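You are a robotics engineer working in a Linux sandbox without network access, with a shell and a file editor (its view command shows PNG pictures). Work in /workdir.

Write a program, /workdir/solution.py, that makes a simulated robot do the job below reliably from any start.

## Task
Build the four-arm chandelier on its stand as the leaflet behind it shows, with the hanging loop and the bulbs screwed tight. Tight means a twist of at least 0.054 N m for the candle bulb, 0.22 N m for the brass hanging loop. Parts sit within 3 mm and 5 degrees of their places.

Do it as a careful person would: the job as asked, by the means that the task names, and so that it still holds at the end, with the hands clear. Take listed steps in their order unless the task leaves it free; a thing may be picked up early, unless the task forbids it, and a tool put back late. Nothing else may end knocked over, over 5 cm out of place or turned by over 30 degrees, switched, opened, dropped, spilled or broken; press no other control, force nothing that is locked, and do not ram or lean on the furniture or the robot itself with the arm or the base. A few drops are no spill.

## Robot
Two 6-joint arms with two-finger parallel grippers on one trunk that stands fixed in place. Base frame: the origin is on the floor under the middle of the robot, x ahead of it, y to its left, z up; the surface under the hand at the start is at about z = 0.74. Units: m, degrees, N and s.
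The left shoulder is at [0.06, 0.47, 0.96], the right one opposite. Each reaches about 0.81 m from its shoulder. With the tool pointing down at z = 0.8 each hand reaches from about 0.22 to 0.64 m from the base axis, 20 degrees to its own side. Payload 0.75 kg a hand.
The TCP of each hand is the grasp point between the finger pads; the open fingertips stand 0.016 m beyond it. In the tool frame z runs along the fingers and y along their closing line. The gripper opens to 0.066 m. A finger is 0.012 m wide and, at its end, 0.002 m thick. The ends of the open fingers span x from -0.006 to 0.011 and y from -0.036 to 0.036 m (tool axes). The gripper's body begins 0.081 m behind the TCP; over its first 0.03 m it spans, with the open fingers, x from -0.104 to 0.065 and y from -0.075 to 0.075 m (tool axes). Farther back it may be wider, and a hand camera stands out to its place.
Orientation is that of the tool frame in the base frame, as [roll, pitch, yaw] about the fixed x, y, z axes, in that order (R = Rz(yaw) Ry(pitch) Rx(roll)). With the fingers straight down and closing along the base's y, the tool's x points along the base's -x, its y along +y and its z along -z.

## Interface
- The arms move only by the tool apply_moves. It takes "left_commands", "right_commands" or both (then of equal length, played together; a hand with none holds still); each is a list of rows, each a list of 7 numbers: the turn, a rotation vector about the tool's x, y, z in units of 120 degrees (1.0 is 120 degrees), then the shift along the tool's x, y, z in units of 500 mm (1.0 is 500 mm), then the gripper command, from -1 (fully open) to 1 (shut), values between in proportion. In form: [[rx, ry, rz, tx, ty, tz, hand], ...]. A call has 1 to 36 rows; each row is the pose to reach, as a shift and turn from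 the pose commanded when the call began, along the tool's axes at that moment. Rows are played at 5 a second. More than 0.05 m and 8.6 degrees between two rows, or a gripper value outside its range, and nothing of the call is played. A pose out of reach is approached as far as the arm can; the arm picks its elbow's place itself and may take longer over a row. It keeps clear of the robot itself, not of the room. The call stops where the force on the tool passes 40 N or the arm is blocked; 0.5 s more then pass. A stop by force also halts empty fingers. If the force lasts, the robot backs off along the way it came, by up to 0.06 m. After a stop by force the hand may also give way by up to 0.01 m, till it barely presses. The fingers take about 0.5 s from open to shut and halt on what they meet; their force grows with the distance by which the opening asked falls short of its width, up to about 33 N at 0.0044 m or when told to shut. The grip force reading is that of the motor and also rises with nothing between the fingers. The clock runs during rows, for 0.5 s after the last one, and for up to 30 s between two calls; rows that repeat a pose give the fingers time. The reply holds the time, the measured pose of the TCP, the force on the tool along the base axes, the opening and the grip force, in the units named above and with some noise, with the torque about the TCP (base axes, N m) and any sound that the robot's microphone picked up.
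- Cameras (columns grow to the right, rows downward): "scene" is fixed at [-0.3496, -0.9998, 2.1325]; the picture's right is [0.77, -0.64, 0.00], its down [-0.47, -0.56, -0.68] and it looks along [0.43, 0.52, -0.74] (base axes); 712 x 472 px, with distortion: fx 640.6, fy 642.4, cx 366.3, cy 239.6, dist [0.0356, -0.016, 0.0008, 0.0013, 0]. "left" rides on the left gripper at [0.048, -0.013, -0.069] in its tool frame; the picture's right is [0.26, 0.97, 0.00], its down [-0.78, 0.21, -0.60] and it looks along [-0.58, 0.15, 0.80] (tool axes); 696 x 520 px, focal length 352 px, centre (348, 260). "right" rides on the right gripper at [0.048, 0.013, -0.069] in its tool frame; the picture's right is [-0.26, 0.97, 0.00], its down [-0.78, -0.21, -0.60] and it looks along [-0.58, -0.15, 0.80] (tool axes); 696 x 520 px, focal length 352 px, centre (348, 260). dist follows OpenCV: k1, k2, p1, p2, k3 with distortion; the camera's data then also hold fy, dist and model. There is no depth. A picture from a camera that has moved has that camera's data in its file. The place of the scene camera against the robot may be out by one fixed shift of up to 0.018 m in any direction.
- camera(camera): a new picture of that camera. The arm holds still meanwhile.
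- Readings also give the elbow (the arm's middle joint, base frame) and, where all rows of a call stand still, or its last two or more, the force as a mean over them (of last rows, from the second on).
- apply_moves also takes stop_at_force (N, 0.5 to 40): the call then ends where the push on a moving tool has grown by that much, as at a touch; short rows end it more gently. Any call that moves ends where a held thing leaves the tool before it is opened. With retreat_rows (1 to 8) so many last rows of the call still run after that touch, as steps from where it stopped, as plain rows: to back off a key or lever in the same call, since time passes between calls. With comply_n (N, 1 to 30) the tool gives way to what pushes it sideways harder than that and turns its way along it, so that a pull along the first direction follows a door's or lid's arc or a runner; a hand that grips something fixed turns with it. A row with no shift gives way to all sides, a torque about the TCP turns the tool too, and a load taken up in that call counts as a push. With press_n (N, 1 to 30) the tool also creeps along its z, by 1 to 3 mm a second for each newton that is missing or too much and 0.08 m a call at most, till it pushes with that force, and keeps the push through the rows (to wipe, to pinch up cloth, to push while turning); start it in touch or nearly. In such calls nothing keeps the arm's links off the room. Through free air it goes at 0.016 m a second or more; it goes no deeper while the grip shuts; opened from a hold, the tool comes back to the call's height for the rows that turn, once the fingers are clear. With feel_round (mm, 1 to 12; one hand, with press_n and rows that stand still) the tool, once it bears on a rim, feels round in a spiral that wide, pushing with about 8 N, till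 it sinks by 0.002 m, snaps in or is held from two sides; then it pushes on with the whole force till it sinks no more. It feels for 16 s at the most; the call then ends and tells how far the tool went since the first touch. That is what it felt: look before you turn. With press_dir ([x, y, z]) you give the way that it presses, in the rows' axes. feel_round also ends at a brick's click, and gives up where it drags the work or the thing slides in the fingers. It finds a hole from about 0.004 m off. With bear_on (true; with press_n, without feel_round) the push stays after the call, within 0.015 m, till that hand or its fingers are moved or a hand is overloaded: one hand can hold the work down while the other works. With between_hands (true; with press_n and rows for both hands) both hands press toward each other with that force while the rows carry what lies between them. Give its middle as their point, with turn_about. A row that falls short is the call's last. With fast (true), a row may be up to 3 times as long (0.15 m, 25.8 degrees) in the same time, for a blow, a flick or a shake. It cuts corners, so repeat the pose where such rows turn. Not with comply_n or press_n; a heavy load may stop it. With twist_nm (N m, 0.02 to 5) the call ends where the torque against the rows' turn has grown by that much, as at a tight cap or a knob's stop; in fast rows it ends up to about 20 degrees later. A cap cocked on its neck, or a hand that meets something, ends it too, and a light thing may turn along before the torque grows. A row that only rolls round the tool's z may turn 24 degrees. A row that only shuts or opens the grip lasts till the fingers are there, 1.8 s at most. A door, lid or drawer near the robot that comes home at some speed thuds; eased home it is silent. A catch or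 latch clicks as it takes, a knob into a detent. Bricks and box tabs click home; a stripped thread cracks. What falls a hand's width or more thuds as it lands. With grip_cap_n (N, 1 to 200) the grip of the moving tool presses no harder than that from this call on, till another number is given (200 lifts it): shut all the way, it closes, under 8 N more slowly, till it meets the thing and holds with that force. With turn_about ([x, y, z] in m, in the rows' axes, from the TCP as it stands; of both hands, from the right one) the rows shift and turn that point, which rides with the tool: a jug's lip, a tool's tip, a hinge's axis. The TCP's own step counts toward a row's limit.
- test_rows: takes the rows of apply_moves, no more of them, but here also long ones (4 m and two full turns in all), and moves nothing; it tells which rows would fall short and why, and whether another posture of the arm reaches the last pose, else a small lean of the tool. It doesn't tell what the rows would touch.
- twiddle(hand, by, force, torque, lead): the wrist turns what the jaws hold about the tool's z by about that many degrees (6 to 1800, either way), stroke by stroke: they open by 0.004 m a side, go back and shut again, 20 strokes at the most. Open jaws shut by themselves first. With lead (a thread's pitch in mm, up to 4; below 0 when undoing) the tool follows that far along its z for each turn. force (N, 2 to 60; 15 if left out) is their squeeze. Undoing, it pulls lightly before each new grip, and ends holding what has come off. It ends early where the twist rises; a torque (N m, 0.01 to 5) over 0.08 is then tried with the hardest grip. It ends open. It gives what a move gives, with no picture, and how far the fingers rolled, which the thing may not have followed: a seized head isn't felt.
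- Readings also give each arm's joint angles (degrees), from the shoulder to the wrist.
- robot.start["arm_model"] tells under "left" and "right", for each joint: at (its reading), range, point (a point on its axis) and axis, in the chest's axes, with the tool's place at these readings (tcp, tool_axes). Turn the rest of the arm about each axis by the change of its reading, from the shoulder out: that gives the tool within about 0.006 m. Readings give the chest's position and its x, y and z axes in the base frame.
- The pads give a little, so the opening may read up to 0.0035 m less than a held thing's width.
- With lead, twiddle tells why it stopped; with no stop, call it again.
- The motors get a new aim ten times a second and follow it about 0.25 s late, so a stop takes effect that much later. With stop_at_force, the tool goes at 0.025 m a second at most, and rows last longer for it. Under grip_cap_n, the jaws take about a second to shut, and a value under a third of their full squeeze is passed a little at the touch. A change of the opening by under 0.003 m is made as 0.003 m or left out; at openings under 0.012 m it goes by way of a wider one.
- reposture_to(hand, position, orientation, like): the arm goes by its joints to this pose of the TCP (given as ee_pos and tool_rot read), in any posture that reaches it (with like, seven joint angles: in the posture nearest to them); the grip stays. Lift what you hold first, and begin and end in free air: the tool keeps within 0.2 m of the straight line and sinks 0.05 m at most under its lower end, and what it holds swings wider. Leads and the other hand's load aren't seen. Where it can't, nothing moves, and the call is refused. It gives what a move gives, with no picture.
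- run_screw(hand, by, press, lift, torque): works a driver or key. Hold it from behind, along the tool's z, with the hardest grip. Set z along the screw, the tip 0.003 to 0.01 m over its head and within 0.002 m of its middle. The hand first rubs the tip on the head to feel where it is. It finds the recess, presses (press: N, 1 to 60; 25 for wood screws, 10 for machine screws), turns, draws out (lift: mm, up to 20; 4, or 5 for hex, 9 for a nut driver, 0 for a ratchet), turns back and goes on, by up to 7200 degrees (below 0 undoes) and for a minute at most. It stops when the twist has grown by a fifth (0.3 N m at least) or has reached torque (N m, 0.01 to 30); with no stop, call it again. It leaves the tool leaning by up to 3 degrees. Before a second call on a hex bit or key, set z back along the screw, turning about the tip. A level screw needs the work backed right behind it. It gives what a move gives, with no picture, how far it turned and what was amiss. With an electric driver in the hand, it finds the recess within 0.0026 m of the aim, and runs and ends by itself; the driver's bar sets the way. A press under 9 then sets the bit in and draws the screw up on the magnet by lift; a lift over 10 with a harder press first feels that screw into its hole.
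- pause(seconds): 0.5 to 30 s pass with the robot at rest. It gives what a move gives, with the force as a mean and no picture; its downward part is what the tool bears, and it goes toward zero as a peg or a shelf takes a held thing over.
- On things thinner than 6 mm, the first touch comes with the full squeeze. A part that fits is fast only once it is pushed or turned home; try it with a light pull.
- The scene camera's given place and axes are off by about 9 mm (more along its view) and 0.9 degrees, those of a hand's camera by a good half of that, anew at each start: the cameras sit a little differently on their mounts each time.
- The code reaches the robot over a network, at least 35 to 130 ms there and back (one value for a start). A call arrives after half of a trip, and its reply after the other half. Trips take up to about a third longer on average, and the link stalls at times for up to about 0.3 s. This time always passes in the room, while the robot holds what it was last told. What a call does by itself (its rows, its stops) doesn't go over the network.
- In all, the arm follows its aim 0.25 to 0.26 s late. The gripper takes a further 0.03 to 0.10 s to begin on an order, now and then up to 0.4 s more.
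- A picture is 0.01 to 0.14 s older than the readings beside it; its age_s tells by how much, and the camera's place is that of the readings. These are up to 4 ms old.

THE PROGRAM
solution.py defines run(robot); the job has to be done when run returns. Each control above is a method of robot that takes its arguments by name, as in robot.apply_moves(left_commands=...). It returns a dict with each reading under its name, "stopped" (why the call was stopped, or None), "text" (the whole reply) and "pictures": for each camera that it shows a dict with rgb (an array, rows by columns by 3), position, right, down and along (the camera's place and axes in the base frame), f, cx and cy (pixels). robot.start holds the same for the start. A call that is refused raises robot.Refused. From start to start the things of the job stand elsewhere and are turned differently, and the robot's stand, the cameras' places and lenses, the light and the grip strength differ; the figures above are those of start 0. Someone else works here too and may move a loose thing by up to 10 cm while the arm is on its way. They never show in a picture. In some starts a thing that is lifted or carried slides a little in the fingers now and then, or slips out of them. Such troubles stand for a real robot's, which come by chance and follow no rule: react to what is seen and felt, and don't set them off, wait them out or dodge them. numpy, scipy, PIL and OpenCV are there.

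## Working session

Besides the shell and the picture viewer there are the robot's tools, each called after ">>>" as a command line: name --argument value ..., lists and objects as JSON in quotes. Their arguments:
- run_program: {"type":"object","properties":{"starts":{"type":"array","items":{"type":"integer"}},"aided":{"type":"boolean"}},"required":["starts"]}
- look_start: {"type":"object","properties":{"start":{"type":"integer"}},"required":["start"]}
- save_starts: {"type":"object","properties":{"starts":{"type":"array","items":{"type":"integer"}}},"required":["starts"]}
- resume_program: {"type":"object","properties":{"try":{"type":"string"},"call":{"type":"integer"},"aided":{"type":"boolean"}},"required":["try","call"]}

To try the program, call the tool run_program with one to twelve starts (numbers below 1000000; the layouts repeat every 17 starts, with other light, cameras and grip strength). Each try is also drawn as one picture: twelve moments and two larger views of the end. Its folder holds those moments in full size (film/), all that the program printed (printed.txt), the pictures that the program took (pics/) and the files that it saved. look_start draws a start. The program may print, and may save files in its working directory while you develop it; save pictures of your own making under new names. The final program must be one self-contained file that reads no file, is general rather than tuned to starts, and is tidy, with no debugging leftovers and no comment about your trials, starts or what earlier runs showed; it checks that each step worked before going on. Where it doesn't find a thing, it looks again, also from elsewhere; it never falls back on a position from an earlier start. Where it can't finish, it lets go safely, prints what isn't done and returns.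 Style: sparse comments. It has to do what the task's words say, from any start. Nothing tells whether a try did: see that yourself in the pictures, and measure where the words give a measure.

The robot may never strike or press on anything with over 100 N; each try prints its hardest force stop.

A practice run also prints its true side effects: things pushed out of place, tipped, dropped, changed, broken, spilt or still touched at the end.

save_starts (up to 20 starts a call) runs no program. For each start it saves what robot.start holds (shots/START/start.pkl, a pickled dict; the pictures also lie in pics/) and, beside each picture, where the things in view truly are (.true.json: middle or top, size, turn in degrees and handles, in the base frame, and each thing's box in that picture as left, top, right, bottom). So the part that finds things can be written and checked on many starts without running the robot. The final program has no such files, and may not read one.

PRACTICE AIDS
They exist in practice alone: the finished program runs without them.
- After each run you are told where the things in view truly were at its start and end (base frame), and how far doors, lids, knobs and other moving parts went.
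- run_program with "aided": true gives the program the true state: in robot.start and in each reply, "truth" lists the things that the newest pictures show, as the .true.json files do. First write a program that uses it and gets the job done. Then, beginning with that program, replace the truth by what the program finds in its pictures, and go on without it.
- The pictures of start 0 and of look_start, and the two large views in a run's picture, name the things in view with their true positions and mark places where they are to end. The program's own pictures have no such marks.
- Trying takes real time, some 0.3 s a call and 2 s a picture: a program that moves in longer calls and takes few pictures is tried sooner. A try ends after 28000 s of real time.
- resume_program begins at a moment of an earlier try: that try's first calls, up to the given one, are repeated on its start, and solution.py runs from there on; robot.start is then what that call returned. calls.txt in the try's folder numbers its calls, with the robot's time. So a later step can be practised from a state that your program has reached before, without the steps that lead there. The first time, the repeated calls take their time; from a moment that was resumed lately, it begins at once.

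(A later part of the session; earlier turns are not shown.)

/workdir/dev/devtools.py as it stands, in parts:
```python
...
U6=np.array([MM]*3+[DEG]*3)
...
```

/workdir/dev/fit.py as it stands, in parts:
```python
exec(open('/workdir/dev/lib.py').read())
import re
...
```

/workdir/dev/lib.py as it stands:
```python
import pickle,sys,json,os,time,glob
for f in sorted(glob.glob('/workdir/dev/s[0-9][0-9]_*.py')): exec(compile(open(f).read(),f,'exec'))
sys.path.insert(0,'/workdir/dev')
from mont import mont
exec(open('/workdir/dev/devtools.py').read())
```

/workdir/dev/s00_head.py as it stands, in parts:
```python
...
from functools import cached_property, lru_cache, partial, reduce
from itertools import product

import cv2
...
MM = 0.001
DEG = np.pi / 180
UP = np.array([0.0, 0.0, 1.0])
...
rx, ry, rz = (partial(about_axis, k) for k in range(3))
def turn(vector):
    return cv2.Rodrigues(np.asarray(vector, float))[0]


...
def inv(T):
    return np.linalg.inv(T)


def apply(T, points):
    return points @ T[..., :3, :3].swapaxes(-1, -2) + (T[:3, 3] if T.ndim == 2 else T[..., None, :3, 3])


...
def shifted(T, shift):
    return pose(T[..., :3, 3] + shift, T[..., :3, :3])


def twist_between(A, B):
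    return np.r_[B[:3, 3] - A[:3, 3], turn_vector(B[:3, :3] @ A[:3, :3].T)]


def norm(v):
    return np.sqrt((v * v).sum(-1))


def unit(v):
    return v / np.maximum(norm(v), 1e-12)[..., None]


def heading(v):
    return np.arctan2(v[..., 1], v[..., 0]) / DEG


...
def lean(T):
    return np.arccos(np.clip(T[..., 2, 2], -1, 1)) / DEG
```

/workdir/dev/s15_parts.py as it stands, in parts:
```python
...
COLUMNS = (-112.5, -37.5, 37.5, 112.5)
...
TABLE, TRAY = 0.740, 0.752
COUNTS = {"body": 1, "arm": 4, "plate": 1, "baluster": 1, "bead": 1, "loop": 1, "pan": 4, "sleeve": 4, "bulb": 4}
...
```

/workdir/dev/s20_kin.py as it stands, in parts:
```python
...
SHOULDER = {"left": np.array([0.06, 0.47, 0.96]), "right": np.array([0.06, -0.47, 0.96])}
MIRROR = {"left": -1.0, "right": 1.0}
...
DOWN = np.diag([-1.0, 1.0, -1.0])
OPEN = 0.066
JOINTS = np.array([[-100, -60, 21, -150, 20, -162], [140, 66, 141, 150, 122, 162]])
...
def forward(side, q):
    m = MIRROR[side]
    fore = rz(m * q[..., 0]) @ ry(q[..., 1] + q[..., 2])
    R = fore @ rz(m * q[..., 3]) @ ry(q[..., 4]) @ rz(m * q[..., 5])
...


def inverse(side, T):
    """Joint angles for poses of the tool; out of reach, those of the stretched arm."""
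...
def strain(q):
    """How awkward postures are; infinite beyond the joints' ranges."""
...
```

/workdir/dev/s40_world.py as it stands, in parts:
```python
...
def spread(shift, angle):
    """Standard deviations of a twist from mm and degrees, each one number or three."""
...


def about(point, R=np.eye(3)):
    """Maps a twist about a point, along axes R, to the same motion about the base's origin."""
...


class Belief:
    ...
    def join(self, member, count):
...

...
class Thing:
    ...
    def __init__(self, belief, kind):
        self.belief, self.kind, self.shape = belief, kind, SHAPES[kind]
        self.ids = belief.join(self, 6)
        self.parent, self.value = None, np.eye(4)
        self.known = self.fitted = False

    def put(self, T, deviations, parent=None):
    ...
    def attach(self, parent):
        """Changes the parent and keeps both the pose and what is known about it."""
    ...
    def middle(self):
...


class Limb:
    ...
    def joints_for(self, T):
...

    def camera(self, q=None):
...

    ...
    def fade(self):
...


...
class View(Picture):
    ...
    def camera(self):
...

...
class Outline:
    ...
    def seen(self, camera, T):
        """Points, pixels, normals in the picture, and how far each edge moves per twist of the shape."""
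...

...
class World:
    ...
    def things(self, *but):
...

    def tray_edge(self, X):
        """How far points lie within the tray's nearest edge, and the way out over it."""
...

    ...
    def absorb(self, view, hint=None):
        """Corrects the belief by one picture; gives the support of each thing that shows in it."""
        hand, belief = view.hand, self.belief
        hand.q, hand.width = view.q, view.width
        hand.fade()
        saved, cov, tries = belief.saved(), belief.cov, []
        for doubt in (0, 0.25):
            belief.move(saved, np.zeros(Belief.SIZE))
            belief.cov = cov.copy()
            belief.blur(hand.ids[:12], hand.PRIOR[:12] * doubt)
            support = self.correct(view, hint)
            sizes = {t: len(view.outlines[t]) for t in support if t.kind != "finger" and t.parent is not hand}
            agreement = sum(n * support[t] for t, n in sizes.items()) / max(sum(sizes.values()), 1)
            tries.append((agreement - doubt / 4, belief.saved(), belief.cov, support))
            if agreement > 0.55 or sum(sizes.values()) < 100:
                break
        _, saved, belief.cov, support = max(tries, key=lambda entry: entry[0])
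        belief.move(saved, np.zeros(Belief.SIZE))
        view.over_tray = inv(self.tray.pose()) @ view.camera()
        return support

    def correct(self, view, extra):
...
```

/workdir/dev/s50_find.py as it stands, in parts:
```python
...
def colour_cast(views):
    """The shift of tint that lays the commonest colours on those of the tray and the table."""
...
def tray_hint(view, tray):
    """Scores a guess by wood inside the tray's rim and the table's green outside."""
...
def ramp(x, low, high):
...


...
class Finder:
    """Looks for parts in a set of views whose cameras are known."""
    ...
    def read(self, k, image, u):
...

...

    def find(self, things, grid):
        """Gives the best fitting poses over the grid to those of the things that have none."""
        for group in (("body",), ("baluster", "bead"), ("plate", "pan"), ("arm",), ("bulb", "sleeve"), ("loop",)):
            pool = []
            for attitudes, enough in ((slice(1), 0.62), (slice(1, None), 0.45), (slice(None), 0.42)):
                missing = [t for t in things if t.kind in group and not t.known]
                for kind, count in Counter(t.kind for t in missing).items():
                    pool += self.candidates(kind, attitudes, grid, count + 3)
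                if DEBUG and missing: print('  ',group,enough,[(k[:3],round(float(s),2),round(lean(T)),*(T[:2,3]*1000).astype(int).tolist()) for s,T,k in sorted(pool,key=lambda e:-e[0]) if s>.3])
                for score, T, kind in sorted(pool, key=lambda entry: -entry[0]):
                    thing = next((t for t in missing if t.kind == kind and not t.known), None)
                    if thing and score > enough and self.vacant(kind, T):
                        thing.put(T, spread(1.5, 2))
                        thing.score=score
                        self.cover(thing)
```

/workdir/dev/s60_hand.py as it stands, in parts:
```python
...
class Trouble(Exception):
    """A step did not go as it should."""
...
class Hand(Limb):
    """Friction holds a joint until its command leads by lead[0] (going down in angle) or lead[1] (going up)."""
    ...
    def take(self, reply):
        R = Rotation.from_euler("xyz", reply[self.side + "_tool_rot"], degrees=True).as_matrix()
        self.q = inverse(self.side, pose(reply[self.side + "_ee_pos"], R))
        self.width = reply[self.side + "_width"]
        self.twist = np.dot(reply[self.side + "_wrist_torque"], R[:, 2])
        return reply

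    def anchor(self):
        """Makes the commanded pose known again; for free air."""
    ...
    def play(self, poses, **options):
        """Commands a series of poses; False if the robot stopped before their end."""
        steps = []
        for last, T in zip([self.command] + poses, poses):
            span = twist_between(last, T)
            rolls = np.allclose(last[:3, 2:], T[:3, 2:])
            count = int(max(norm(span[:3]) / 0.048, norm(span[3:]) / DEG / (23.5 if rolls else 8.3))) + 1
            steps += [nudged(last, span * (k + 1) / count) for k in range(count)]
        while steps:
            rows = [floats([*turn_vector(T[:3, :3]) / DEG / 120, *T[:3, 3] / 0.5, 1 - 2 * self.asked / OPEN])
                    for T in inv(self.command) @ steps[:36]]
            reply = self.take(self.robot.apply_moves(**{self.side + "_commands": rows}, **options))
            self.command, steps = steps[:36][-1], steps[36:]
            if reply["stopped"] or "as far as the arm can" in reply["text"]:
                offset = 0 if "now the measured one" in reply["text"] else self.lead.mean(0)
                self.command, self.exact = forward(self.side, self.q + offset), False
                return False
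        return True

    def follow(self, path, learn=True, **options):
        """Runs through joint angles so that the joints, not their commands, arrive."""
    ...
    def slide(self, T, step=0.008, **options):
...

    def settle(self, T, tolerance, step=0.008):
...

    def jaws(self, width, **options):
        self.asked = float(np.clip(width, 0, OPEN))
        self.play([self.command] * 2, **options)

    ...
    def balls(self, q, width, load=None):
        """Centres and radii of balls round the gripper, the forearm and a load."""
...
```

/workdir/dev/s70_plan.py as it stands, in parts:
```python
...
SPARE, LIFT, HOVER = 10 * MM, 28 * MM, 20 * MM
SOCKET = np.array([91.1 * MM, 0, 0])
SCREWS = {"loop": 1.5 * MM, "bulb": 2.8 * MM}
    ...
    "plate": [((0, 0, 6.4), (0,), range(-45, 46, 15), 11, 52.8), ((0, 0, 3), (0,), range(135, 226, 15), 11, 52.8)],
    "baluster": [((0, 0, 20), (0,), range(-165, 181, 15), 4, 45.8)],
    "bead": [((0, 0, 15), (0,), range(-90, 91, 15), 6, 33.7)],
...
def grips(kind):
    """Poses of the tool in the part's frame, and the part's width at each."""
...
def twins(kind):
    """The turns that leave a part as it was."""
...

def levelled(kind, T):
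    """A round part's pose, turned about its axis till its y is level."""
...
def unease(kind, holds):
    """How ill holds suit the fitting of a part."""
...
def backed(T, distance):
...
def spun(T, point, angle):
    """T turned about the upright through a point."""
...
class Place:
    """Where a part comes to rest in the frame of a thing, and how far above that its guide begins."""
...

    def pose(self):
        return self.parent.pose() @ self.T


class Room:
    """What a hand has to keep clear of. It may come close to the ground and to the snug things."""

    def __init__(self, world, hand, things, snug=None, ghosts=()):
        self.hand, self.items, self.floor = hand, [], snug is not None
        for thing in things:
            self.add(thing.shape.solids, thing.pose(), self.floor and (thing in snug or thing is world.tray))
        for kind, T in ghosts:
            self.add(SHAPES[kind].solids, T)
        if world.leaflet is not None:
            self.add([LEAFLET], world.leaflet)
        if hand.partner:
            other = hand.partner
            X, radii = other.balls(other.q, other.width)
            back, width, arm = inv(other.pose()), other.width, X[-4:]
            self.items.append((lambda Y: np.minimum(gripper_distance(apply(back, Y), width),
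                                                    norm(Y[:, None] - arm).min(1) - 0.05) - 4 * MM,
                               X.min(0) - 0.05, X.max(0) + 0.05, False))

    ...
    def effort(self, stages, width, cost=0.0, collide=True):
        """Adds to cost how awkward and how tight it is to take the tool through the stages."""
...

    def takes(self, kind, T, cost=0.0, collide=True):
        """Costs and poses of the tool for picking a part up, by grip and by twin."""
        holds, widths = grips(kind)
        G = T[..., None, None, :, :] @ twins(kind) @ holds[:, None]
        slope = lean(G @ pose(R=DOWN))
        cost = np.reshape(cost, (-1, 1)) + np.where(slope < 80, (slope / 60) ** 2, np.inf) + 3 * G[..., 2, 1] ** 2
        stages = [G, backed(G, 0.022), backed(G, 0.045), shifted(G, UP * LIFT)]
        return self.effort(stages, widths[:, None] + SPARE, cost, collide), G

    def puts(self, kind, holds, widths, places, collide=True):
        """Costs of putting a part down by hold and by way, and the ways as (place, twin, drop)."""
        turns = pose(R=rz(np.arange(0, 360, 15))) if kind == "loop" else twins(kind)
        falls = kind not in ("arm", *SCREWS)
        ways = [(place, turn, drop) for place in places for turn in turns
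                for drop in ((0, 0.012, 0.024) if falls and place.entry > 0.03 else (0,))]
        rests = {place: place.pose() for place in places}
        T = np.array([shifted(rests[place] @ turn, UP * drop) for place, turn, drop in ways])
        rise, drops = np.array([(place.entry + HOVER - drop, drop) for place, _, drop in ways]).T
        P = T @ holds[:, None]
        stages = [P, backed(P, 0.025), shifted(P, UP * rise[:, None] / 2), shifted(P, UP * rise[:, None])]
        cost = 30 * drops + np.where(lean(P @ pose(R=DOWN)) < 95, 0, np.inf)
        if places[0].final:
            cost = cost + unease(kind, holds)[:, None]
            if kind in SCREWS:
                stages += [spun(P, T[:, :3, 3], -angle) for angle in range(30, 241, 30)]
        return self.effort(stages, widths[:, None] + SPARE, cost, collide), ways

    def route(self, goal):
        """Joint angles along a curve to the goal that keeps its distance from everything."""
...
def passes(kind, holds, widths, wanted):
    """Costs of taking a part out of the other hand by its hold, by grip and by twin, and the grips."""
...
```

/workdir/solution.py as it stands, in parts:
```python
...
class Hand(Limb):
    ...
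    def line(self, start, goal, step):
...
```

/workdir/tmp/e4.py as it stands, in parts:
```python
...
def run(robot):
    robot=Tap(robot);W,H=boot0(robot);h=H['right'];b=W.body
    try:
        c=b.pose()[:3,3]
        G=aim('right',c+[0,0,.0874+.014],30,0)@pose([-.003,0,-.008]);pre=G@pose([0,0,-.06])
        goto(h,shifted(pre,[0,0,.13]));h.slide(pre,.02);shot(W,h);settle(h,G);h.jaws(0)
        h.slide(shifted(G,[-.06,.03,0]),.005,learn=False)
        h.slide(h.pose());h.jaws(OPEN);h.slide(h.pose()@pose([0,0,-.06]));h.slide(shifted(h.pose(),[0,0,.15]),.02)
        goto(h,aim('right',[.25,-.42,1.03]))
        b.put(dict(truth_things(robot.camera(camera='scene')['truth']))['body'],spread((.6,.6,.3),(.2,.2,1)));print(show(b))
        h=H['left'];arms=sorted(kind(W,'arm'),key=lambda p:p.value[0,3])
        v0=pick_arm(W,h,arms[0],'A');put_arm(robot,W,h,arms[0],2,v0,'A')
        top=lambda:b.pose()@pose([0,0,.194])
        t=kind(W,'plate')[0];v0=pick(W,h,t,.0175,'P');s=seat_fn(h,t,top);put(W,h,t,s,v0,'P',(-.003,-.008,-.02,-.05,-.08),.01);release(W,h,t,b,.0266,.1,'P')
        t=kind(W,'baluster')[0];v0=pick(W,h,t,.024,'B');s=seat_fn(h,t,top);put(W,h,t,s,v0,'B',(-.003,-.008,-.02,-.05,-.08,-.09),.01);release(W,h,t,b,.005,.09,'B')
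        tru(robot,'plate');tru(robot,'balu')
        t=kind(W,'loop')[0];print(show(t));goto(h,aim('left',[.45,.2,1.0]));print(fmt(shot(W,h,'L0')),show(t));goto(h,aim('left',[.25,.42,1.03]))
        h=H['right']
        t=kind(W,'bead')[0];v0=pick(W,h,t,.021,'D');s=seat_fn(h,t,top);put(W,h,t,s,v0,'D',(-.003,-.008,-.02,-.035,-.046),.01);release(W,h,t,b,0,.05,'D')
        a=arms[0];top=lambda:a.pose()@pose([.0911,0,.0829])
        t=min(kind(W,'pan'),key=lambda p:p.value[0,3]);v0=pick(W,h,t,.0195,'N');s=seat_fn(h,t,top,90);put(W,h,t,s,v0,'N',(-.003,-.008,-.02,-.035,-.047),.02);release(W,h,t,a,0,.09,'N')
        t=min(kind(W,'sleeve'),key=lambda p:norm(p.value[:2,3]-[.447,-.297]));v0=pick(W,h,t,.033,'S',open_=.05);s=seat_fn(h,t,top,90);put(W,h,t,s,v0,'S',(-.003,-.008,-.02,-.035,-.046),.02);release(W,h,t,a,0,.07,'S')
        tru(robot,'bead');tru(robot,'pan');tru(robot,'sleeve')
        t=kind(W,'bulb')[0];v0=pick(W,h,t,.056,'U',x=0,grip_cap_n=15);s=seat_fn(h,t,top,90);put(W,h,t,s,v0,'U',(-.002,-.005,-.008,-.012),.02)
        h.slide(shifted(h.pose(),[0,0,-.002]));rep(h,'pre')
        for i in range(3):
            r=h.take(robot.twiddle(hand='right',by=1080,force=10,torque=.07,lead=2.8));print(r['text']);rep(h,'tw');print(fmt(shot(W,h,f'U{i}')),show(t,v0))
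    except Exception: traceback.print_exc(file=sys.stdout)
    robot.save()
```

```bash
cd /workdir; python - <<'E'
p='dev/s70_plan.py';s=open(p).read()
s=s.replace('''    def __init__(self, world, hand, things, snug=None, ghosts=()):
        self.hand, self.items, self.floor = hand, [], snug is not None
        for thing in things:
''','''    def __init__(self, world, hand, without=(), snug=None, ghosts=(), partner=False):
        self.hand, self.items, self.floor = hand, [], snug is not None
        for thing in world.things(hand.load, *without):
''')
s=s.replace("        if hand.partner:\n","        if partner:\n")
s=s.replace('''    def takes(self, kind, T, cost=0.0, collide=True):
        """Costs and poses of the tool for picking a part up, by grip and by twin."""
        holds, widths = grips(kind)
''','''    def takes(self, kind, holds, widths, T, collide=True):
        """Costs and poses of the tool for picking a part up, by hold and by twin."""
''')
s=s.replace("cost = np.reshape(cost, (-1, 1)) + np.where(slope < 80","cost = np.where(slope < 80")
s=s.replace('''        turns = pose(R=rz(np.arange(0, 360, 15))) if kind == "loop" else twins(kind)
''','''        turns = twins(kind) if kind != "loop" and (kind != "arm" or places[0].entry) else twins("pan")
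''')
open(p,'w').write(s)
p='dev/s40_world.py';s=open(p).read()
s=s.replace("        self.known = self.fitted = False\n","        self.known, self.last, self.confirmed = False, None, False\n")
s=s.replace('''    def pose(self):
        return self.parent.pose() @ self.value if self.parent else self.value
''','''    def loosen(self, deviations, pivot=None):
        """Allows for a shift and a turn about a point of the parent's frame."""
        A = about(np.zeros(3) if pivot is None else pivot - self.value[:3, 3]) * deviations
        self.belief.cov[np.ix_(self.ids, self.ids)] += A @ A.T

    def lose(self):
        self.last, self.known = self.middle(), False

    def pose(self):
        return self.parent.pose() @ self.value if self.parent else self.value
''')
s=s.replace('''        hand, belief = view.hand, self.belief
        hand.q, hand.width = view.q, view.width
        hand.fade()
''','''        hand, belief = view.hand, self.belief
        now, (hand.q, hand.width) = (hand.q, hand.width), (view.q, view.width)
        hand.fade()
''')
s=s.replace('''        view.over_tray = inv(self.tray.pose()) @ view.camera()
''','''        view.over_tray = inv(self.tray.pose()) @ view.camera()
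        hand.q, hand.width = now
''')
open(p,'w').write(s)
p='dev/s50_find.py';s=open(p).read()
s=s.replace('''                        thing.put(T, spread(1.5, 2))
''','''                        self.stand(thing, T)
''')
s=s.replace('''    def find(self, things, grid):''','''    def stand(self, thing, T):
        """Takes a found pose over; what is nearly upright on the ground stands on it."""
        ground = self.world.ground(T[:3, 3])
        if lean(T) < 5 and abs(T[2, 3] - ground) < 3 * MM and thing.kind != "arm":
            loose = 0.1 if thing.kind == "body" else 1
            thing.put(pose((*T[:2, 3], ground), rz(heading(T[:, 0]))), spread((1.5, 1.5, 0.6 * loose), (loose, loose, 2)))
        else:
            thing.put(T, spread(1.5, 2))

    def find(self, things, grid):''')
open(p,'w').write(s)
E
cat > dev/s80_job.py <<'E'


# ---------------------------------------------------------------- the job

# In the leaflet's order: where a part rests in the frame of the body or an arm, and the height of its guide's top.
SEATS = {"arm": ((29, 0, 64.4), 87.3), "plate": ((0, 0, 87.7), 193), "baluster": ((0, 0, 99.7), 193),
         "bead": ((0, 0, 151.7), 193), "loop": ((0, 0, 189.4), 193), "pan": ((91.1, 0, 38.4), 83.4),
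         "sleeve": ((91.1, 0, 41.3), 83.4), "bulb": ((91.1, 0, 70.9), 83.4)}
THREAD = 7.8 * MM
# The rise of the twist that ends a stroke, and the reading at which a part is tight beyond the wrist's friction.
TWISTS = {"loop": (0.12, 0.42), "bulb": (0.06, 0.17)}
# Places of the tool with their yaw and tilt, from which the whole tray and the table round it are seen.
SURVEY = {"left": [((0.42, 0.40, 1.04), -80, -5), ((0.30, 0.30, 1.05), 0, -5), ((0.46, 0.30, 1.04), 10, 0),
                   ((0.36, 0.12, 1.03), 60, -10), ((0.42, 0.10, 1.02), -20, 10), ((0.30, 0.05, 1.04), -10, -5)],
          "right": [((0.42, -0.50, 1.04), 80, -8), ((0.30, -0.42, 1.05), -5, -5), ((0.48, -0.40, 1.04), 0, 0),
                    ((0.40, -0.22, 1.03), -65, -10), ((0.45, -0.16, 1.02), 20, 12), ((0.30, -0.13, 1.05), 10, -5)]}


def note(*words):
    pass


def upright(side, points):
    """Poses of the tool that point straight down and face away from the shoulder."""
    return pose(points, rz(heading(points - SHOULDER[side])) @ DOWN)


def grid(low, high, step=5 * MM):
    return np.mgrid[low[0]:high[0]:step, low[1]:high[1]:step, 0:1].reshape(3, -1).T


class Eyes:
    """Moves the hands through free air and keeps the world up to date."""

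    def __init__(self, robot):
        self.world = World()
        self.body, self.tray = self.world.body, self.world.tray
        self.left, self.right = self.hands = [Hand(robot, self.world.belief, side) for side in SHOULDER]
        self.left.partner, self.right.partner = self.right, self.left
        self.rng = np.random.default_rng(0)
        self.home = {h: upright(h.side, np.array([0.25, -0.42 * MIRROR[h.side], 1.06])) for h in self.hands}

    def room(self, hand, **options):
        return Room(self.world, hand, **options)

    def travel(self, hand, T):
        if not hand.partner.load and T is not self.home[hand]:
            self.park(hand.partner)
        if not hand.exact:
            hand.anchor()
        done = hand.follow(self.room(hand, partner=True).route(hand.joints_for(T)))
        self.feel(hand)
        if not done:
            raise Trouble("the hand was stopped on its way")

    def park(self, hand):
        if norm(twist_between(hand.pose(), self.home[hand])[:3]) > 0.05:
            self.travel(hand, self.home[hand])

    def withdraw(self, hand):
        """Backs out of a tight place along the freest straight line."""
        T = hand.pose()
        inward = unit((SHOULDER[hand.side] - T[:3, 3]) * [1, 1, 0])
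        ways = unit(np.array([-T[:3, 2], UP - T[:3, 2], UP, inward / 2 - T[:3, 2], inward + UP, inward, -T[:3, 0], T[:3, 0]]))
        steps = np.vstack([ways * length for length in (0.05, 0.03, 0.012)])
        q = hand.joints_for(shifted(T, steps[:, None] * np.linspace(0.1, 1, 8)[:, None]))
        gaps = self.room(hand, partner=True).gap(*hand.balls(q, hand.width, hand.load))
        cost = ((1 - gaps / 0.008).clip(0) ** 2).max(1) - 15 * gaps[:, -1] + np.arange(len(steps)) * 0.04
        hand.slide(shifted(T, steps[(cost + np.minimum(strain(q).max(1) / 5, 9)).argmin()]), 0.015, learn=False)

    def feel(self, hand):
        if hand.load and hand.width < hand.load_width - 4 * MM:
            part, hand.load = hand.load, None
            part.lose()
            hand.jaws(min(hand.load_width + SPARE, OPEN))
            raise Trouble(f"the {part.kind} slipped out of the fingers")

    def look(self, hand):
        return self.world.absorb(hand.look())

    def viewpoints(self, point, distances=(0.25, 0.33)):
        """Hands and poses from which a point is seen, each from another side."""
        turns = (rz(np.arange(0, 360, 20))[:, None] @ ry(np.arange(-30, 16, 15)) @ DOWN).reshape(-1, 3, 3)
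        options, costs, sights = [], [], []
        for hand, distance in product(self.hands, distances):
            if not hand.load:
                sight = turns @ unit(np.array([-0.42, -0.11 * MIRROR[hand.side], 0.9]))
                T = pose(point - sight * distance - turns @ hand.mount[:3, 3], turns)
                room = self.room(hand, partner=bool(hand.partner.load))
                blocked = room.gap(point - sight[:, None] * np.linspace(0.06, distance, 20)[:, None], 0.0) < 0.01
                costs.append(room.effort([T], OPEN, blocked + 3 * distance + 2 * norm(T[:, :3, 3] - hand.pose()[:3, 3])))
                options += [(hand, t) for t in T]
                sights.append(sight)
        costs, sights = np.concatenate(costs), np.vstack(sights)
        costs += self.rng.random(len(costs)) * 0.3
        while np.isfinite(costs.min()):
            best = costs.argmin()
            yield options[best]
            costs += 3 * ramp(sights @ sights[best], 0.8, 1)

    def view_from(self, hand, T):
        hand.asked = OPEN
        self.travel(hand, T)
        return hand.look()

    def find(self, views, points):
        for view in views:
            self.world.absorb(view)
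        Finder(self.world, views).find(self.world.parts, points)
        for view in views:
            self.world.absorb(view)

    def survey(self, jitter=0.0):
        views = {hand: [] for hand in self.hands}
        for hand in self.hands:
            for point, yaw, tilt in SURVEY[hand.side]:
                stray = self.rng.normal(size=3) * jitter
                T = pose(point + stray * [0.03, 0.03, 0], rz(yaw + 25 * stray[2]) @ ry(-tilt) @ DOWN)
                if not hand.load and self.room(hand).effort([T[None]], OPEN)[0] < 4:
                    views[hand].append(self.view_from(hand, T))
        ordered = [view for pair in zip_longest(*views.values()) for view in pair if view]
        if not self.tray.known:
            self.tray.put(pose((0.48, -0.07, TRAY)), spread((50, 40, 0.01), (0.001, 0.001, 1.5)))
            for hand in self.hands:
                hand.cast = colour_cast(views[hand])
            for view in ordered:
                self.world.absorb(view, tray_hint(view, self.tray))
        self.find(ordered, apply(self.tray.pose(), grid((-0.21, -0.56), (0.29, 0.5))))

    def seek(self, kinds):
        """Looks for the parts of these kinds that are not known: round their last places, then everywhere."""
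        def missing():
            return [part for part in self.world.parts if not part.known and part.kind in kinds]

        for part in missing():
            for reach in (0.12, 0.2):
                if not part.known and part.last is not None:
                    point = part.last * [1, 1, 0] + UP * (TRAY + 0.02)
                    views = [self.view_from(*option) for option in islice(self.viewpoints(point), 3)]
                    self.find(views, point + grid((-reach, -reach), (reach, reach)))
            part.confirmed = part.known
        for _ in range(2):
            if missing():
                self.survey(1.0)


class Handling(Eyes):
    """Takes parts and puts them down, watching each step."""

    def grasp(self, hand, part, G, width):
        hold, giver = inv(part.pose()) @ G, part.parent if part.parent in self.hands else None
        hand.asked = min(width + SPARE, OPEN)
        self.travel(hand, backed(G, 0.045))
        part.loosen(spread(1, 1.5) if giver else spread((1.5, 1.5, 0), (0, 0, 2)))
        support = self.look(hand).get(part, 0)
        note("grasp", part.kind, "support", support, "moved", twist_between(G, part.pose() @ hold))
        if giver:
            self.feel(giver)
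        elif support < (0.25 if part.confirmed else 0.42):
            part.lose()
            raise Trouble(f"the {part.kind} is not where it was")
        G = part.pose() @ hold
        if norm(twist_between(hand.pose(), backed(G, 0.045))[:3]) > 4 * MM:
            hand.settle(backed(G, 0.03), 2 * MM)
        miss = hand.settle(G, 0.8 * MM, 0.012)
        if miss < 5 * MM:
            hand.jaws(0, grip_cap_n=15 if part.kind == "bulb" else 200)
        note("shut", miss, "width", hand.width, "for", width)
        if miss >= 5 * MM or not -4.5 * MM < hand.width - width < 2 * MM:
            hand.jaws(min(width + SPARE, OPEN))
            self.withdraw(hand)
            if not giver:
                part.lose()
            raise Trouble(f"the {part.kind} was not gripped well")
        lag = (inv(hand.pose()) @ G)[:3, 3] * [1, 0, 1]
        part.put(shifted(inv(hold), lag), spread(0.1, 0.1), hand)
        part.loosen(spread((1, 0.25, 1), (0.7, 1.5, 1.5)), np.zeros(3))
        hand.load, hand.load_width, part.confirmed = part, hand.width, False
        if giver:
            self.let_go(giver)
            self.park(giver)

    def pick(self, hand, part, G, width):
        from_ground = part.parent not in self.hands
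        self.grasp(hand, part, G, width)
        if from_ground:
            hand.slide(shifted(hand.pose(), UP * LIFT), 0.007)
        self.watch(hand)

    def watch(self, hand):
        """Finds how the load lies in the fingers, also after it has slid."""
        self.feel(hand)
        part = hand.load
        before = part.value
        part.loosen(spread((0.4, 0.05, 0.4), (0.2, 0.8, 0.6)), np.zeros(3))
        support = self.look(hand)
        if support.get(part, 0) < 0.4:
            note("watch: poor", support.get(part, 0))
            part.value = before
            part.loosen(spread((3, 0.3, 4), (1, 10, 5)), np.zeros(3))
            support = self.look(hand)
        note("watch", part.kind, support.get(part, 0), twist_between(before, part.value))
        return support

    def let_go(self, hand):
        hand.load, hand.asked = None, min(hand.load_width + SPARE + 2 * MM, OPEN)
        hand.follow([hand.q] * 3, learn=False)
        self.withdraw(hand)

    def put(self, hand, place, twin, drop):
        part = hand.load

        def tool(height, aside=(0, 0)):
            return place.pose() @ pose((*aside, height)) @ twin @ inv(part.value)

        def height():
            return (inv(place.pose()) @ part.pose() @ inv(twin))[2, 3]

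        self.travel(hand, tool(place.entry + HOVER))
        support = self.watch(hand)
        if place.parent is not self.tray and support.get(self.body, 1) < 0.25:
            self.body.lose()
            raise Trouble("the body is not where it was")
        probe = max(place.entry - 0.012, -0.005)
        for attempt in range(6 if place.entry else 0):
            hand.settle(tool(place.entry + 5 * MM), 1.5 * MM)
            self.watch(hand)
            aside = (rz(attempt * 100) @ [1.2 * MM * (attempt > 1), 0, 0])[:2]
            miss = hand.settle(tool(place.entry + 2.5 * MM, aside), 0.4 * MM)
            hand.slide(tool(probe, aside), 3.5 * MM, learn=False)
            self.feel(hand)
            note("probe", part.kind, attempt, "miss", miss, "depth", place.entry - height())
            if height() < place.entry - min(5 * MM, place.entry / 2):
                break
            hand.slide(shifted(hand.pose(), UP * 0.012), learn=False)
            part.loosen(spread((1, 0.3, 1.5), (0.7, 3, 2)), np.zeros(3))
            place.parent.loosen(spread(0.4, 0.2) * (place.parent is not self.tray))
        else:
            if place.entry:
                hand.slide(tool(place.entry + HOVER), learn=False)
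                raise Trouble(f"the {part.kind} does not go on")
        if drop - 3 * MM < probe or not place.entry:
            hand.slide(tool(drop - 3 * MM), 7 * MM, learn=False)
            self.feel(hand)
        note("down", part.kind, "height", height(), "drop", drop)
        if place.final and part.kind in SCREWS:
            self.screw(hand, place)
        sunk = THREAD if place.final and part.kind in SCREWS else 0
        rest = place.T @ pose(-UP * sunk) @ (inv(place.pose()) @ pose(R=rz(heading(part.pose()[:, 0]))) * [1, 1, 1, 0]
                                              + np.diag([0, 0, 0, 1]) if sunk else twin)
        part.put(rest, spread((0.5, 0.5, 1 + drop / MM / 6), (1, 1, 2)) * (1 if place.entry else 2), place.parent)
        self.let_go(hand)
        return self.rests(hand, part, rest)

    def rests(self, hand, part, rest):
        """Whether a part that was let go is seen where it should be; if not, it counts as lost."""
        views = self.viewpoints(part.middle(), (0.16, 0.22))
        for attempt in range(3):
            if attempt:
                part.put(rest, spread((1.5, 1.5, 4), (4, 4, 3)), part.parent)
            support = self.world.absorb(self.view_from(*next(views))) if attempt else self.look(hand)
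            miss = norm(apply(part.value, part.shape.middle) - apply(rest, part.shape.middle))
            note("rests", part.kind, attempt, support.get(part, 0), twist_between(rest, part.value))
            if support.get(part, 0) > 0.35 and miss < 3 * MM and lean(inv(rest) @ part.value) < 5:
                return True
        part.lose()
        return False

    def screw(self, hand, place):
        """Turns the load tight: a first stroke about the thread's axis, then strokes of the wrist alone."""
        part = hand.load
        rise, tight = TWISTS[part.kind]
        grip = {"grip_cap_n": 15 if part.kind == "bulb" else 200}
        angles = np.arange(8, 310, 8)
        sinking = -UP * (2 * MM + angles[:, None] / 360 * SCREWS[part.kind])
        path = hand.joints_for(shifted(spun(hand.pose(), place.pose()[:3, 3], -angles), sinking))
        path = path[np.cumsum(np.isinf(strain(path))) == 0]
        hand.follow(path, learn=False)
        self.feel(hand)
        turned, wide = 8.0 * len(path), max(hand.load_width + 0.016, 0.05)
        hand.jaws(wide)
        level = grips(part.kind)[0][unease(part.kind, grips(part.kind)[0]).argmin()][2, 3] - THREAD / 2
        axis = pose(place.pose()[:3, 3], rz(heading(-hand.pose()[:, 0]))) @ pose(UP * level, DOWN)
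        hand.settle(axis, 0.7 * MM)
        for stroke in range(18):
            roll = MIRROR[hand.side] * hand.q[5]
            back = 180 * ((roll + 165) // 180) if part.kind == "loop" else roll + 155
            hand.roll(-back)
            hand.jaws(0, **grip)
            if abs(hand.width - hand.load_width) > 4 * MM:
                note("regrip width", hand.width)
                break
            start = hand.q[5]
            free = hand.roll(158 - roll + back, 20 if turned < THREAD / SCREWS[part.kind] * 360 - 600 else 10, twist_nm=rise)
            turned += abs(hand.q[5] - start)
            note("stroke", stroke, "turned", turned, "twist", hand.twist, "free", free, "z", hand.pose()[2, 3])
            readings = [hand.twist]
            while (not free or readings[-1] > 0.7 * tight) and abs(hand.q[5]) < 165 and len(readings) < 9:
                hand.roll(5 if part.kind == "loop" else 8)
                readings.append(hand.twist)
                note("  step", hand.twist, hand.width, hand.pose()[2, 3])
                if np.mean(readings[-2:]) > tight:
                    return
            hand.jaws(wide)
        part.attach(None)
        part.lose()
        self.let_go(hand)
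        raise Trouble(f"the {part.kind} does not get tight")
E
cat > dev/s85_job.py <<'E'


class Job(Handling):
    """Decides what to do next, from where the parts are."""

    def __init__(self, robot):
        super().__init__(robot)
        self.fitted, self.berth, self.seats = {}, None, {}
        arms = [part for part in self.world.parts if part.kind == "arm"]
        for kind, (point, top) in SEATS.items():
            T, entry = pose(np.array(point) * MM), (top - point[2]) * MM
            if kind == "arm":
                self.seats[kind] = [Place(self.body, pose(R=rz(a)) @ T, entry, True) for a in (0, 90, 180, 270)]
            else:
                self.seats[kind] = [Place(parent, T, entry, True) for parent in (arms if point[0] else [self.body])]

    def loose(self):
        return [part for part in self.world.things(self.tray, self.body) if part not in self.fitted]

    def ghosts(self, kind):
        """The chandelier as it will be when parts of this kind are fitted, and the way of the body to its berth."""
        B, found = self.body.pose(), []
        bodies = [B]
        if self.berth is not None:
            found = [("body", pose(point)) for point in np.linspace(B[:3, 3], self.berth, 5)]
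            bodies = [pose(self.berth, rz(a) @ B[:3, :3]) for a in (0, 45)]
        for B, name in product(bodies, list(SEATS)[:list(SEATS).index(kind) + 1]):
            for k, seat in enumerate(self.seats[name]):
                found.append((name, B @ (seat.T if seat.parent is self.body else self.seats["arm"][k].T @ seat.T)))
        return found

    def spots(self, part, room):
        """Free places where a part can stand for a while, and how cramped they are."""
        points = np.vstack([grid((-0.135, -0.36), (0.14, 0.16), 0.0225),
                            grid((-0.14, -0.5), (0.09, -0.425), 0.0225) + UP * (TABLE - TRAY)])
        depth = self.world.tray_edge(apply(self.tray.pose(), points))[0]
        points = points[np.abs(depth) > np.abs(part.shape.points[:, :2]).max() * 0.8 + 3 * MM]
        places = [Place(self.tray, pose(point)) for point in points]
        if part.kind == "bulb":
            places += [Place(self.tray, pose((x * MM, -0.3353, 0)), 14.5 * MM) for x in COLUMNS]
        T = np.array([place.pose() for place in places])
        flat = np.array([not place.entry for place in places])
        column = np.vstack([part.shape.studs + UP * h for h in (4 * MM, 0.04)])
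        gaps = room.gap(apply(shifted(T, np.outer(~flat, UP) * 0.015), column), 0.0)
        bare = Room(self.world, room.hand, without=self.world.parts, snug=[]).gap(apply(T, column), 3 * MM) > 0
        cost = (1 - ramp(gaps, 0.008, 0.025)) + flat * (part.kind == "bulb") * 1.5
        good = (gaps > 0.008) & (bare | ~flat) & (norm(T[:, :3, 3] - part.pose()[:3, 3]) > 0.03)
        return [place for place, ok in zip(places, good) if ok], cost[good]

    def direct(self, hand, part, holds, widths, seats):
        room = self.room(hand, without=[part], snug=[self.body, *self.fitted])
        costs, ways = room.puts(part.kind, holds, widths, seats)
        return costs.min(1), [partial(self.fit, hand, *ways[k]) for k in costs.argmin(1)]

    def wanted(self, hand, part, seats):
        """What it costs to fit a part with each of its grips."""
        holds, widths = grips(part.kind)
        cost = unease(part.kind, holds)
        easy = cost < 1.5
        if seats:
            cost[easy] = self.direct(hand, part, holds[easy], widths[easy], seats)[0]
        return np.where(easy, cost, np.inf)

    def relay(self, hand, part, holds, widths, seats, any_grip=False):
        """Standing a part up where the right hand can take it well."""
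        kind, ghosts = part.kind, self.ghosts(part.kind)
        later = self.room(self.right, without=[part], snug=[], ghosts=ghosts)
        now = self.room(hand, without=[part], snug=[])
        spots, cramped = self.spots(part, later)
        wanted = np.minimum(self.wanted(self.right, part, seats), 2 if any_grip else np.inf)
        usable = wanted < min(wanted.min() + 2.1, 9)
        if not spots or not usable.any():
            return np.full(len(holds), np.inf), [None] * len(holds)

        def costs(chosen, collide):
            places = [spots[k] for k in chosen]
            T = np.array([place.pose() for place in places])
            takes = later.takes(kind, *(a[usable] for a in grips(kind)), T, collide)[0].min(2) + wanted[usable]
            puts, ways = now.puts(kind, holds, widths, places, collide)
            value = takes.min(1) + cramped[chosen] + norm(T[:, :3, 3] - part.pose()[:3, 3])
            return puts.reshape(len(holds), len(places), -1) + value[:, None], ways

        centres = np.array([spot.pose()[:3, 3] for spot in spots])
        rough = np.concatenate([costs(k, False)[0].min((0, 2)) for k in np.array_split(range(len(spots)), len(spots) // 20 + 1)])
        rough += 2 * (1 - ramp(norm(centres - (self.body.pose()[:3, 3] if self.berth is None else self.berth)), 0.14, 0.24))
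        best, moves = np.full(len(holds), np.inf), [None] * len(holds)
        for count in range(16):
            if np.isinf(rough.min()) or count >= 3 and best.min() < 1.5 + count / 4:
                break
            k = rough.argmin()
            rough += 0.5 * (norm(centres - centres[k]) < 0.04)
            rough[k] = np.inf
            cost, ways = costs([k], True)
            for i in np.flatnonzero(cost.min((1, 2)) < best):
                best[i], moves[i] = cost[i].min(), partial(self.put, hand, *ways[cost[i].argmin()])
        return best, moves

    def hop(self, *arguments):
        return self.relay(*arguments, any_grip=True)

    def handover(self, hand, part, holds, widths, seats):
        wanted = self.wanted(self.right, part, seats)
        if hand is self.right:
            wanted = np.where(np.isfinite(wanted) | (unease(part.kind, grips(part.kind)[0]) > 1.5), 2.0, np.inf)
        costs, G = passes(part.kind, holds, widths, wanted)
        return costs.min((1, 2)), [partial(self.meet, hand, cost.ravel(), G.reshape(-1, 4, 4), seats) for cost in costs]

    def choose(self, part, offers, seats):
        """The cheapest next move; offers give for each hand the costs, holds and widths that are to be had."""
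        tiers = [(0, self.direct), (3, self.relay), (6, self.handover), (8, self.hop)]
        if part.kind == "arm":
            tiers = [(0, self.direct), (2, self.handover)]
        if not seats:
            tiers = [(0, self.relay), (4, self.hop)]
        if any(hand.load is part for hand in self.hands if hand not in offers):
            tiers = [tier for tier in tiers if tier[1] != self.handover or next(iter(offers)) is self.left]
        best = (np.inf, None, None, None)
        for (toll, tier), (hand, (costs, holds, widths)) in product(tiers, offers.items()):
            k = np.flatnonzero(costs + toll + 0.5 < best[0])
            if len(k):
                onward, moves = tier(hand, part, holds[k], widths[k], seats)
                total = costs[k] + onward + toll
                if total.min() < best[0]:
                    best = total.min(), hand, k[total.argmin()], moves[total.argmin()]
        return best

    def fetch(self, parts, seats, hands=None):
        """Picks up that one of the parts which is easiest to take on from there; False if none can be."""
        best = (np.inf,)
        for part in sorted(parts, key=lambda part: norm(part.middle() - self.body.middle())):
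            (holds, widths), offers, poses = grips(part.kind), {}, {}
            for hand in hands or self.hands[::-1]:
                room = self.room(hand, snug=[part], partner=bool(hand.partner.load))
                costs, G = room.takes(part.kind, holds, widths, levelled(part.kind, part.pose()))
                offers[hand], poses[hand] = (costs.min(1), holds, widths), G[np.arange(len(G)), costs.argmin(1)]
            cost, hand, k, move = self.choose(part, offers, seats)
            if cost < best[0]:
                best = cost, hand, part, poses[hand][k], widths[k]
                note("plan", part.kind, hand.side, "cost", cost, "take", offers[hand][0][k], "grip", k, move.func.__name__)
            if best[0] < (4 if part.kind == "arm" else 2.5):
                break
        if np.isfinite(best[0]):
            self.pick(*best[1:])
        return np.isfinite(best[0])

    def deliver(self, hand, seats):
        part = hand.load
        offer = np.zeros(1), inv(part.value)[None], np.array([hand.load_width + 1.5 * MM])
        cost, _, _, move = self.choose(part, {hand: offer}, seats)
        note("deliver", part.kind, hand.side, cost, move and move.func.__name__)
        if move is None:
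            self.set_down(hand)
            raise Trouble(f"the {part.kind} cannot be brought to its place as it is held")
        move()

    def fit(self, hand, place, twin, drop):
        part = hand.load
        if not self.put(hand, place, twin, drop):
            raise Trouble(f"the {part.kind} does not sit right")
        self.fitted[part] = place

    def meet(self, giver, costs, G, seats):
        """Holds the load out where the other hand can take it, and has it taken."""
        part, taker, count = giver.load, giver.partner, 3000
        chosen = np.argsort(costs)[:min(8, np.isfinite(costs).sum())]
        tilts = self.rng.normal(size=(count, 3)) * [1, 1, 0] * self.rng.choice([0.05, 0.3, 1.5], (count, 1))
        R = Rotation.from_rotvec(tilts).as_matrix() @ rz(self.rng.uniform(0, 360, count))
        T = pose(self.rng.uniform((0.28, -0.1, 0.84), (0.5, 0.25, 1.0), (count, 3)) - R @ part.shape.middle, R)
        total, picks = 4 * (T[:, 2, 3] - TRAY) + lean(T) / 60, np.arange(count)
        for collide in (False, True):
            P, Q = T[picks] @ inv(part.value), T[picks, None] @ G[chosen]
            cost = total[picks] + self.room(giver).effort([P, backed(P, 0.04)], giver.width + SPARE, 0.0, collide)
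            slopes = np.where(lean(Q @ pose(R=DOWN)) < 75, costs[chosen], np.inf)
            cost += self.room(taker, without=[part]).effort([Q, backed(Q, 0.05)], OPEN, slopes, collide).min(1)
            cost += 3 * (1 - ramp(self.room(giver).gap(apply(T[picks], part.shape.studs), 0.0), 0.01, 0.025))
            picks, least = picks[np.argsort(cost)[:150]], cost.min()
        note("meet", least, T[picks[0], :3, 3], lean(T[picks[0]]))
        if np.isinf(least):
            self.set_down(giver)
            raise Trouble("the hands cannot meet")
        self.travel(giver, T[picks[0]] @ inv(part.value))
        self.watch(giver)
        if not self.fetch([part], seats, [taker]):
            raise Trouble(f"the other hand cannot take the {part.kind}")

    def set_down(self, hand):
        """Lays the load down in any way in which it can rest."""
        part = hand.load
        room = self.room(hand, snug=[])
        points = apply(self.tray.pose(), grid((-0.12, -0.3), (0.13, 0.33), 0.03))
        best = (np.inf,)
        for rest in rests(part.kind):
            low = pose(-UP * (part.shape.hull @ rest[2]).min() - rest @ part.shape.middle * [1, 1, 0], rest)
            T = (pose(points)[:, None] @ twins("pan")[::2] @ low).reshape(-1, 4, 4)
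            T = T[room.gap(apply(shifted(T, UP * 4 * MM), part.shape.studs), 2 * MM) > 0.01]
            P = T @ inv(part.value)
            cost = room.effort([P, backed(P, 0.03)], hand.width + SPARE, 3 * norm(P[:, :3, 3] - hand.pose()[:3, 3]))
            if cost.min(initial=np.inf) < best[0]:
                best = cost.min(), T[cost.argmin()]
        if np.isfinite(best[0]):
            self.put(hand, Place(self.tray, inv(self.tray.pose()) @ best[1]), np.eye(4), 0)

    def holder(self):
        return next((hand for hand in self.hands if hand.load), None)

    def persist(self, step, done, attempts):
        """Repeats a step until its aim is reached."""
        for _ in range(attempts):
            try:
                if not self.body.known:
                    self.seek(["body"])
                if self.body.known and not done():
                    step()
                elif self.body.known:
                    return True
            except Trouble as trouble:
                print(f"Trying again: {trouble}.")
        return self.body.known and done()

    def set_aside(self, part):
        start = part.middle()

        def step():
            if not part.known:
                self.seek([part.kind])
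            elif self.holder():
                self.deliver(self.holder(), [])
            elif not self.fetch([part], []):
                raise Trouble(f"the {part.kind} cannot be moved out of the way")

        self.persist(step, lambda: part.known and not self.holder() and norm(part.middle() - start) > 0.02, 4)

    def stretch(self, points):
        """How hard it is for the right hand to stand upright over sockets at these points."""
        points = points * [1, 1, 0] + UP * (TRAY + 0.225)
        return ((45 - self.right.joints_for(upright("right", points))[..., 2]).clip(0) / 10) ** 2

    def sockets(self):
        return np.array([apply(self.body.pose() @ seat.T, SOCKET) for seat in self.seats["arm"]])

    def in_the_way(self, part, goals):
        start, X = self.body.pose()[:3, 3], apply(part.pose(), part.shape.studs)[:, None] * [1, 1, 0] + UP * TRAY
        along = np.clip(((X - start) * (goals - start)).sum(-1) / norm(goals - start).clip(MM) ** 2, 0, 1)
        return norm(X - start - along[..., None] * (goals - start)).min(0) < 0.076 + 0.014

    def bring_body(self):
        """Slides the body, too heavy to lift, to where the right hand reaches straight down to all four sockets."""
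        start = self.body.pose()[:3, 3]
        goals = apply(self.tray.pose(), grid((-0.118, -0.172), (0.06, 0.1)))
        outward = unit((goals - SHOULDER["right"]) * [1, 1, 0])
        cost = self.stretch(goals + 0.12 * outward) / 2 + self.stretch(goals[:, None] + self.sockets() - start).max(1)
        cost += ((0.076 - self.world.tray_edge(goals)[0]).clip(0) / 0.02) ** 2 + 3 * norm(goals - start)
        for part in self.loose():
            crowding = 1 - ramp(norm((goals - part.middle())[:, :2]), 0.12, 0.22)
            cost += np.maximum(0.4 * self.in_the_way(part, goals), 0.4 * crowding)
        self.berth = goals[cost.argmin()]
        note("berth", self.berth, "from", start, "cost", cost.min())
        for part in self.loose() * 2:
            if part.known and self.in_the_way(part, self.berth[None])[0]:
                self.set_aside(part)
        shift, self.berth, best = self.berth - self.body.pose()[:3, 3], None, (np.inf,)
        for hand, share in product(self.hands, (1, 0.5)):
            cost, G = self.room(hand, snug=[self.body]).takes("body", *grips("body"), self.body.pose())
            stages = [shifted(G, shift * share * k / 3) for k in (1, 2, 3)]
            cost = self.room(hand, without=[self.body]).effort(stages + [backed(stages[2], 0.03)], 0.02, cost + 8 * (1 - share))
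            best = min(best, (cost.min(), hand, G.reshape(-1, 4, 4)[cost.argmin()], shift * share), key=lambda entry: entry[0])
        if np.isinf(best[0]):
            raise Trouble("the body cannot be reached")
        _, hand, G, shift = best
        note("drag", best[0], hand.side, lean(G @ pose(R=DOWN)))
        self.grasp(hand, self.body, G, grips("body")[1][0])
        goal = shifted(hand.pose(), shift)
        if hand.slide(goal, 6 * MM, learn=False):
            lag = (goal - hand.pose())[:3, 3] * [1, 1, 0]
            hand.play([shifted(hand.command, lag * min(1, 0.02 / norm(lag).clip(MM)) * k / 3) for k in (1, 2, 3, 3)])
        self.body.put(pose(self.body.pose()[:3, 3] * [1, 1, 0] + UP * TRAY), spread(3, 3))
        self.let_go(hand)
        self.body.lose()

    def make_room(self):
        """Moves away the parts that could not be picked up from under or beside the growing chandelier."""
        for part in sorted(self.loose(), key=lambda part: norm(part.middle() - self.body.middle())):
            if part.known and part.kind != "arm" and norm((part.middle() - self.body.middle())[:2]) < 0.25:
                ghosts = self.ghosts(part.kind)
                T = levelled(part.kind, part.pose())
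                others = [other for other in self.loose() if other is not part]
                costs = [self.room(hand, without=others, snug=[part], ghosts=ghosts).takes(part.kind, *grips(part.kind), T)[0]
                         for hand in self.hands]
                column = np.vstack([apply(T, part.shape.studs) + UP * h for h in (0.02, 0.05)])
                gap = self.room(self.right, without=self.world.things(), snug=[], ghosts=ghosts).gap(column, 0.0)
                note("room", part.kind, np.min(costs), gap)
                if np.min(costs) > 2 or gap < 0.008:
                    self.set_aside(part)

    def mount(self, kind):
        seats = [seat for seat in self.seats[kind] if seat not in self.fitted.values()]
        parts = [part for part in self.loose() if part.kind == kind]
        if self.holder():
            self.deliver(self.holder(), seats if self.holder().load.kind == kind else [])
        elif not parts:
            self.seek([kind])
        elif not self.fetch(parts, seats):
            gaps = {other: min(norm(other.middle() - part.middle()) for part in parts)
                    for other in self.loose() if other.kind not in (kind, "arm")}
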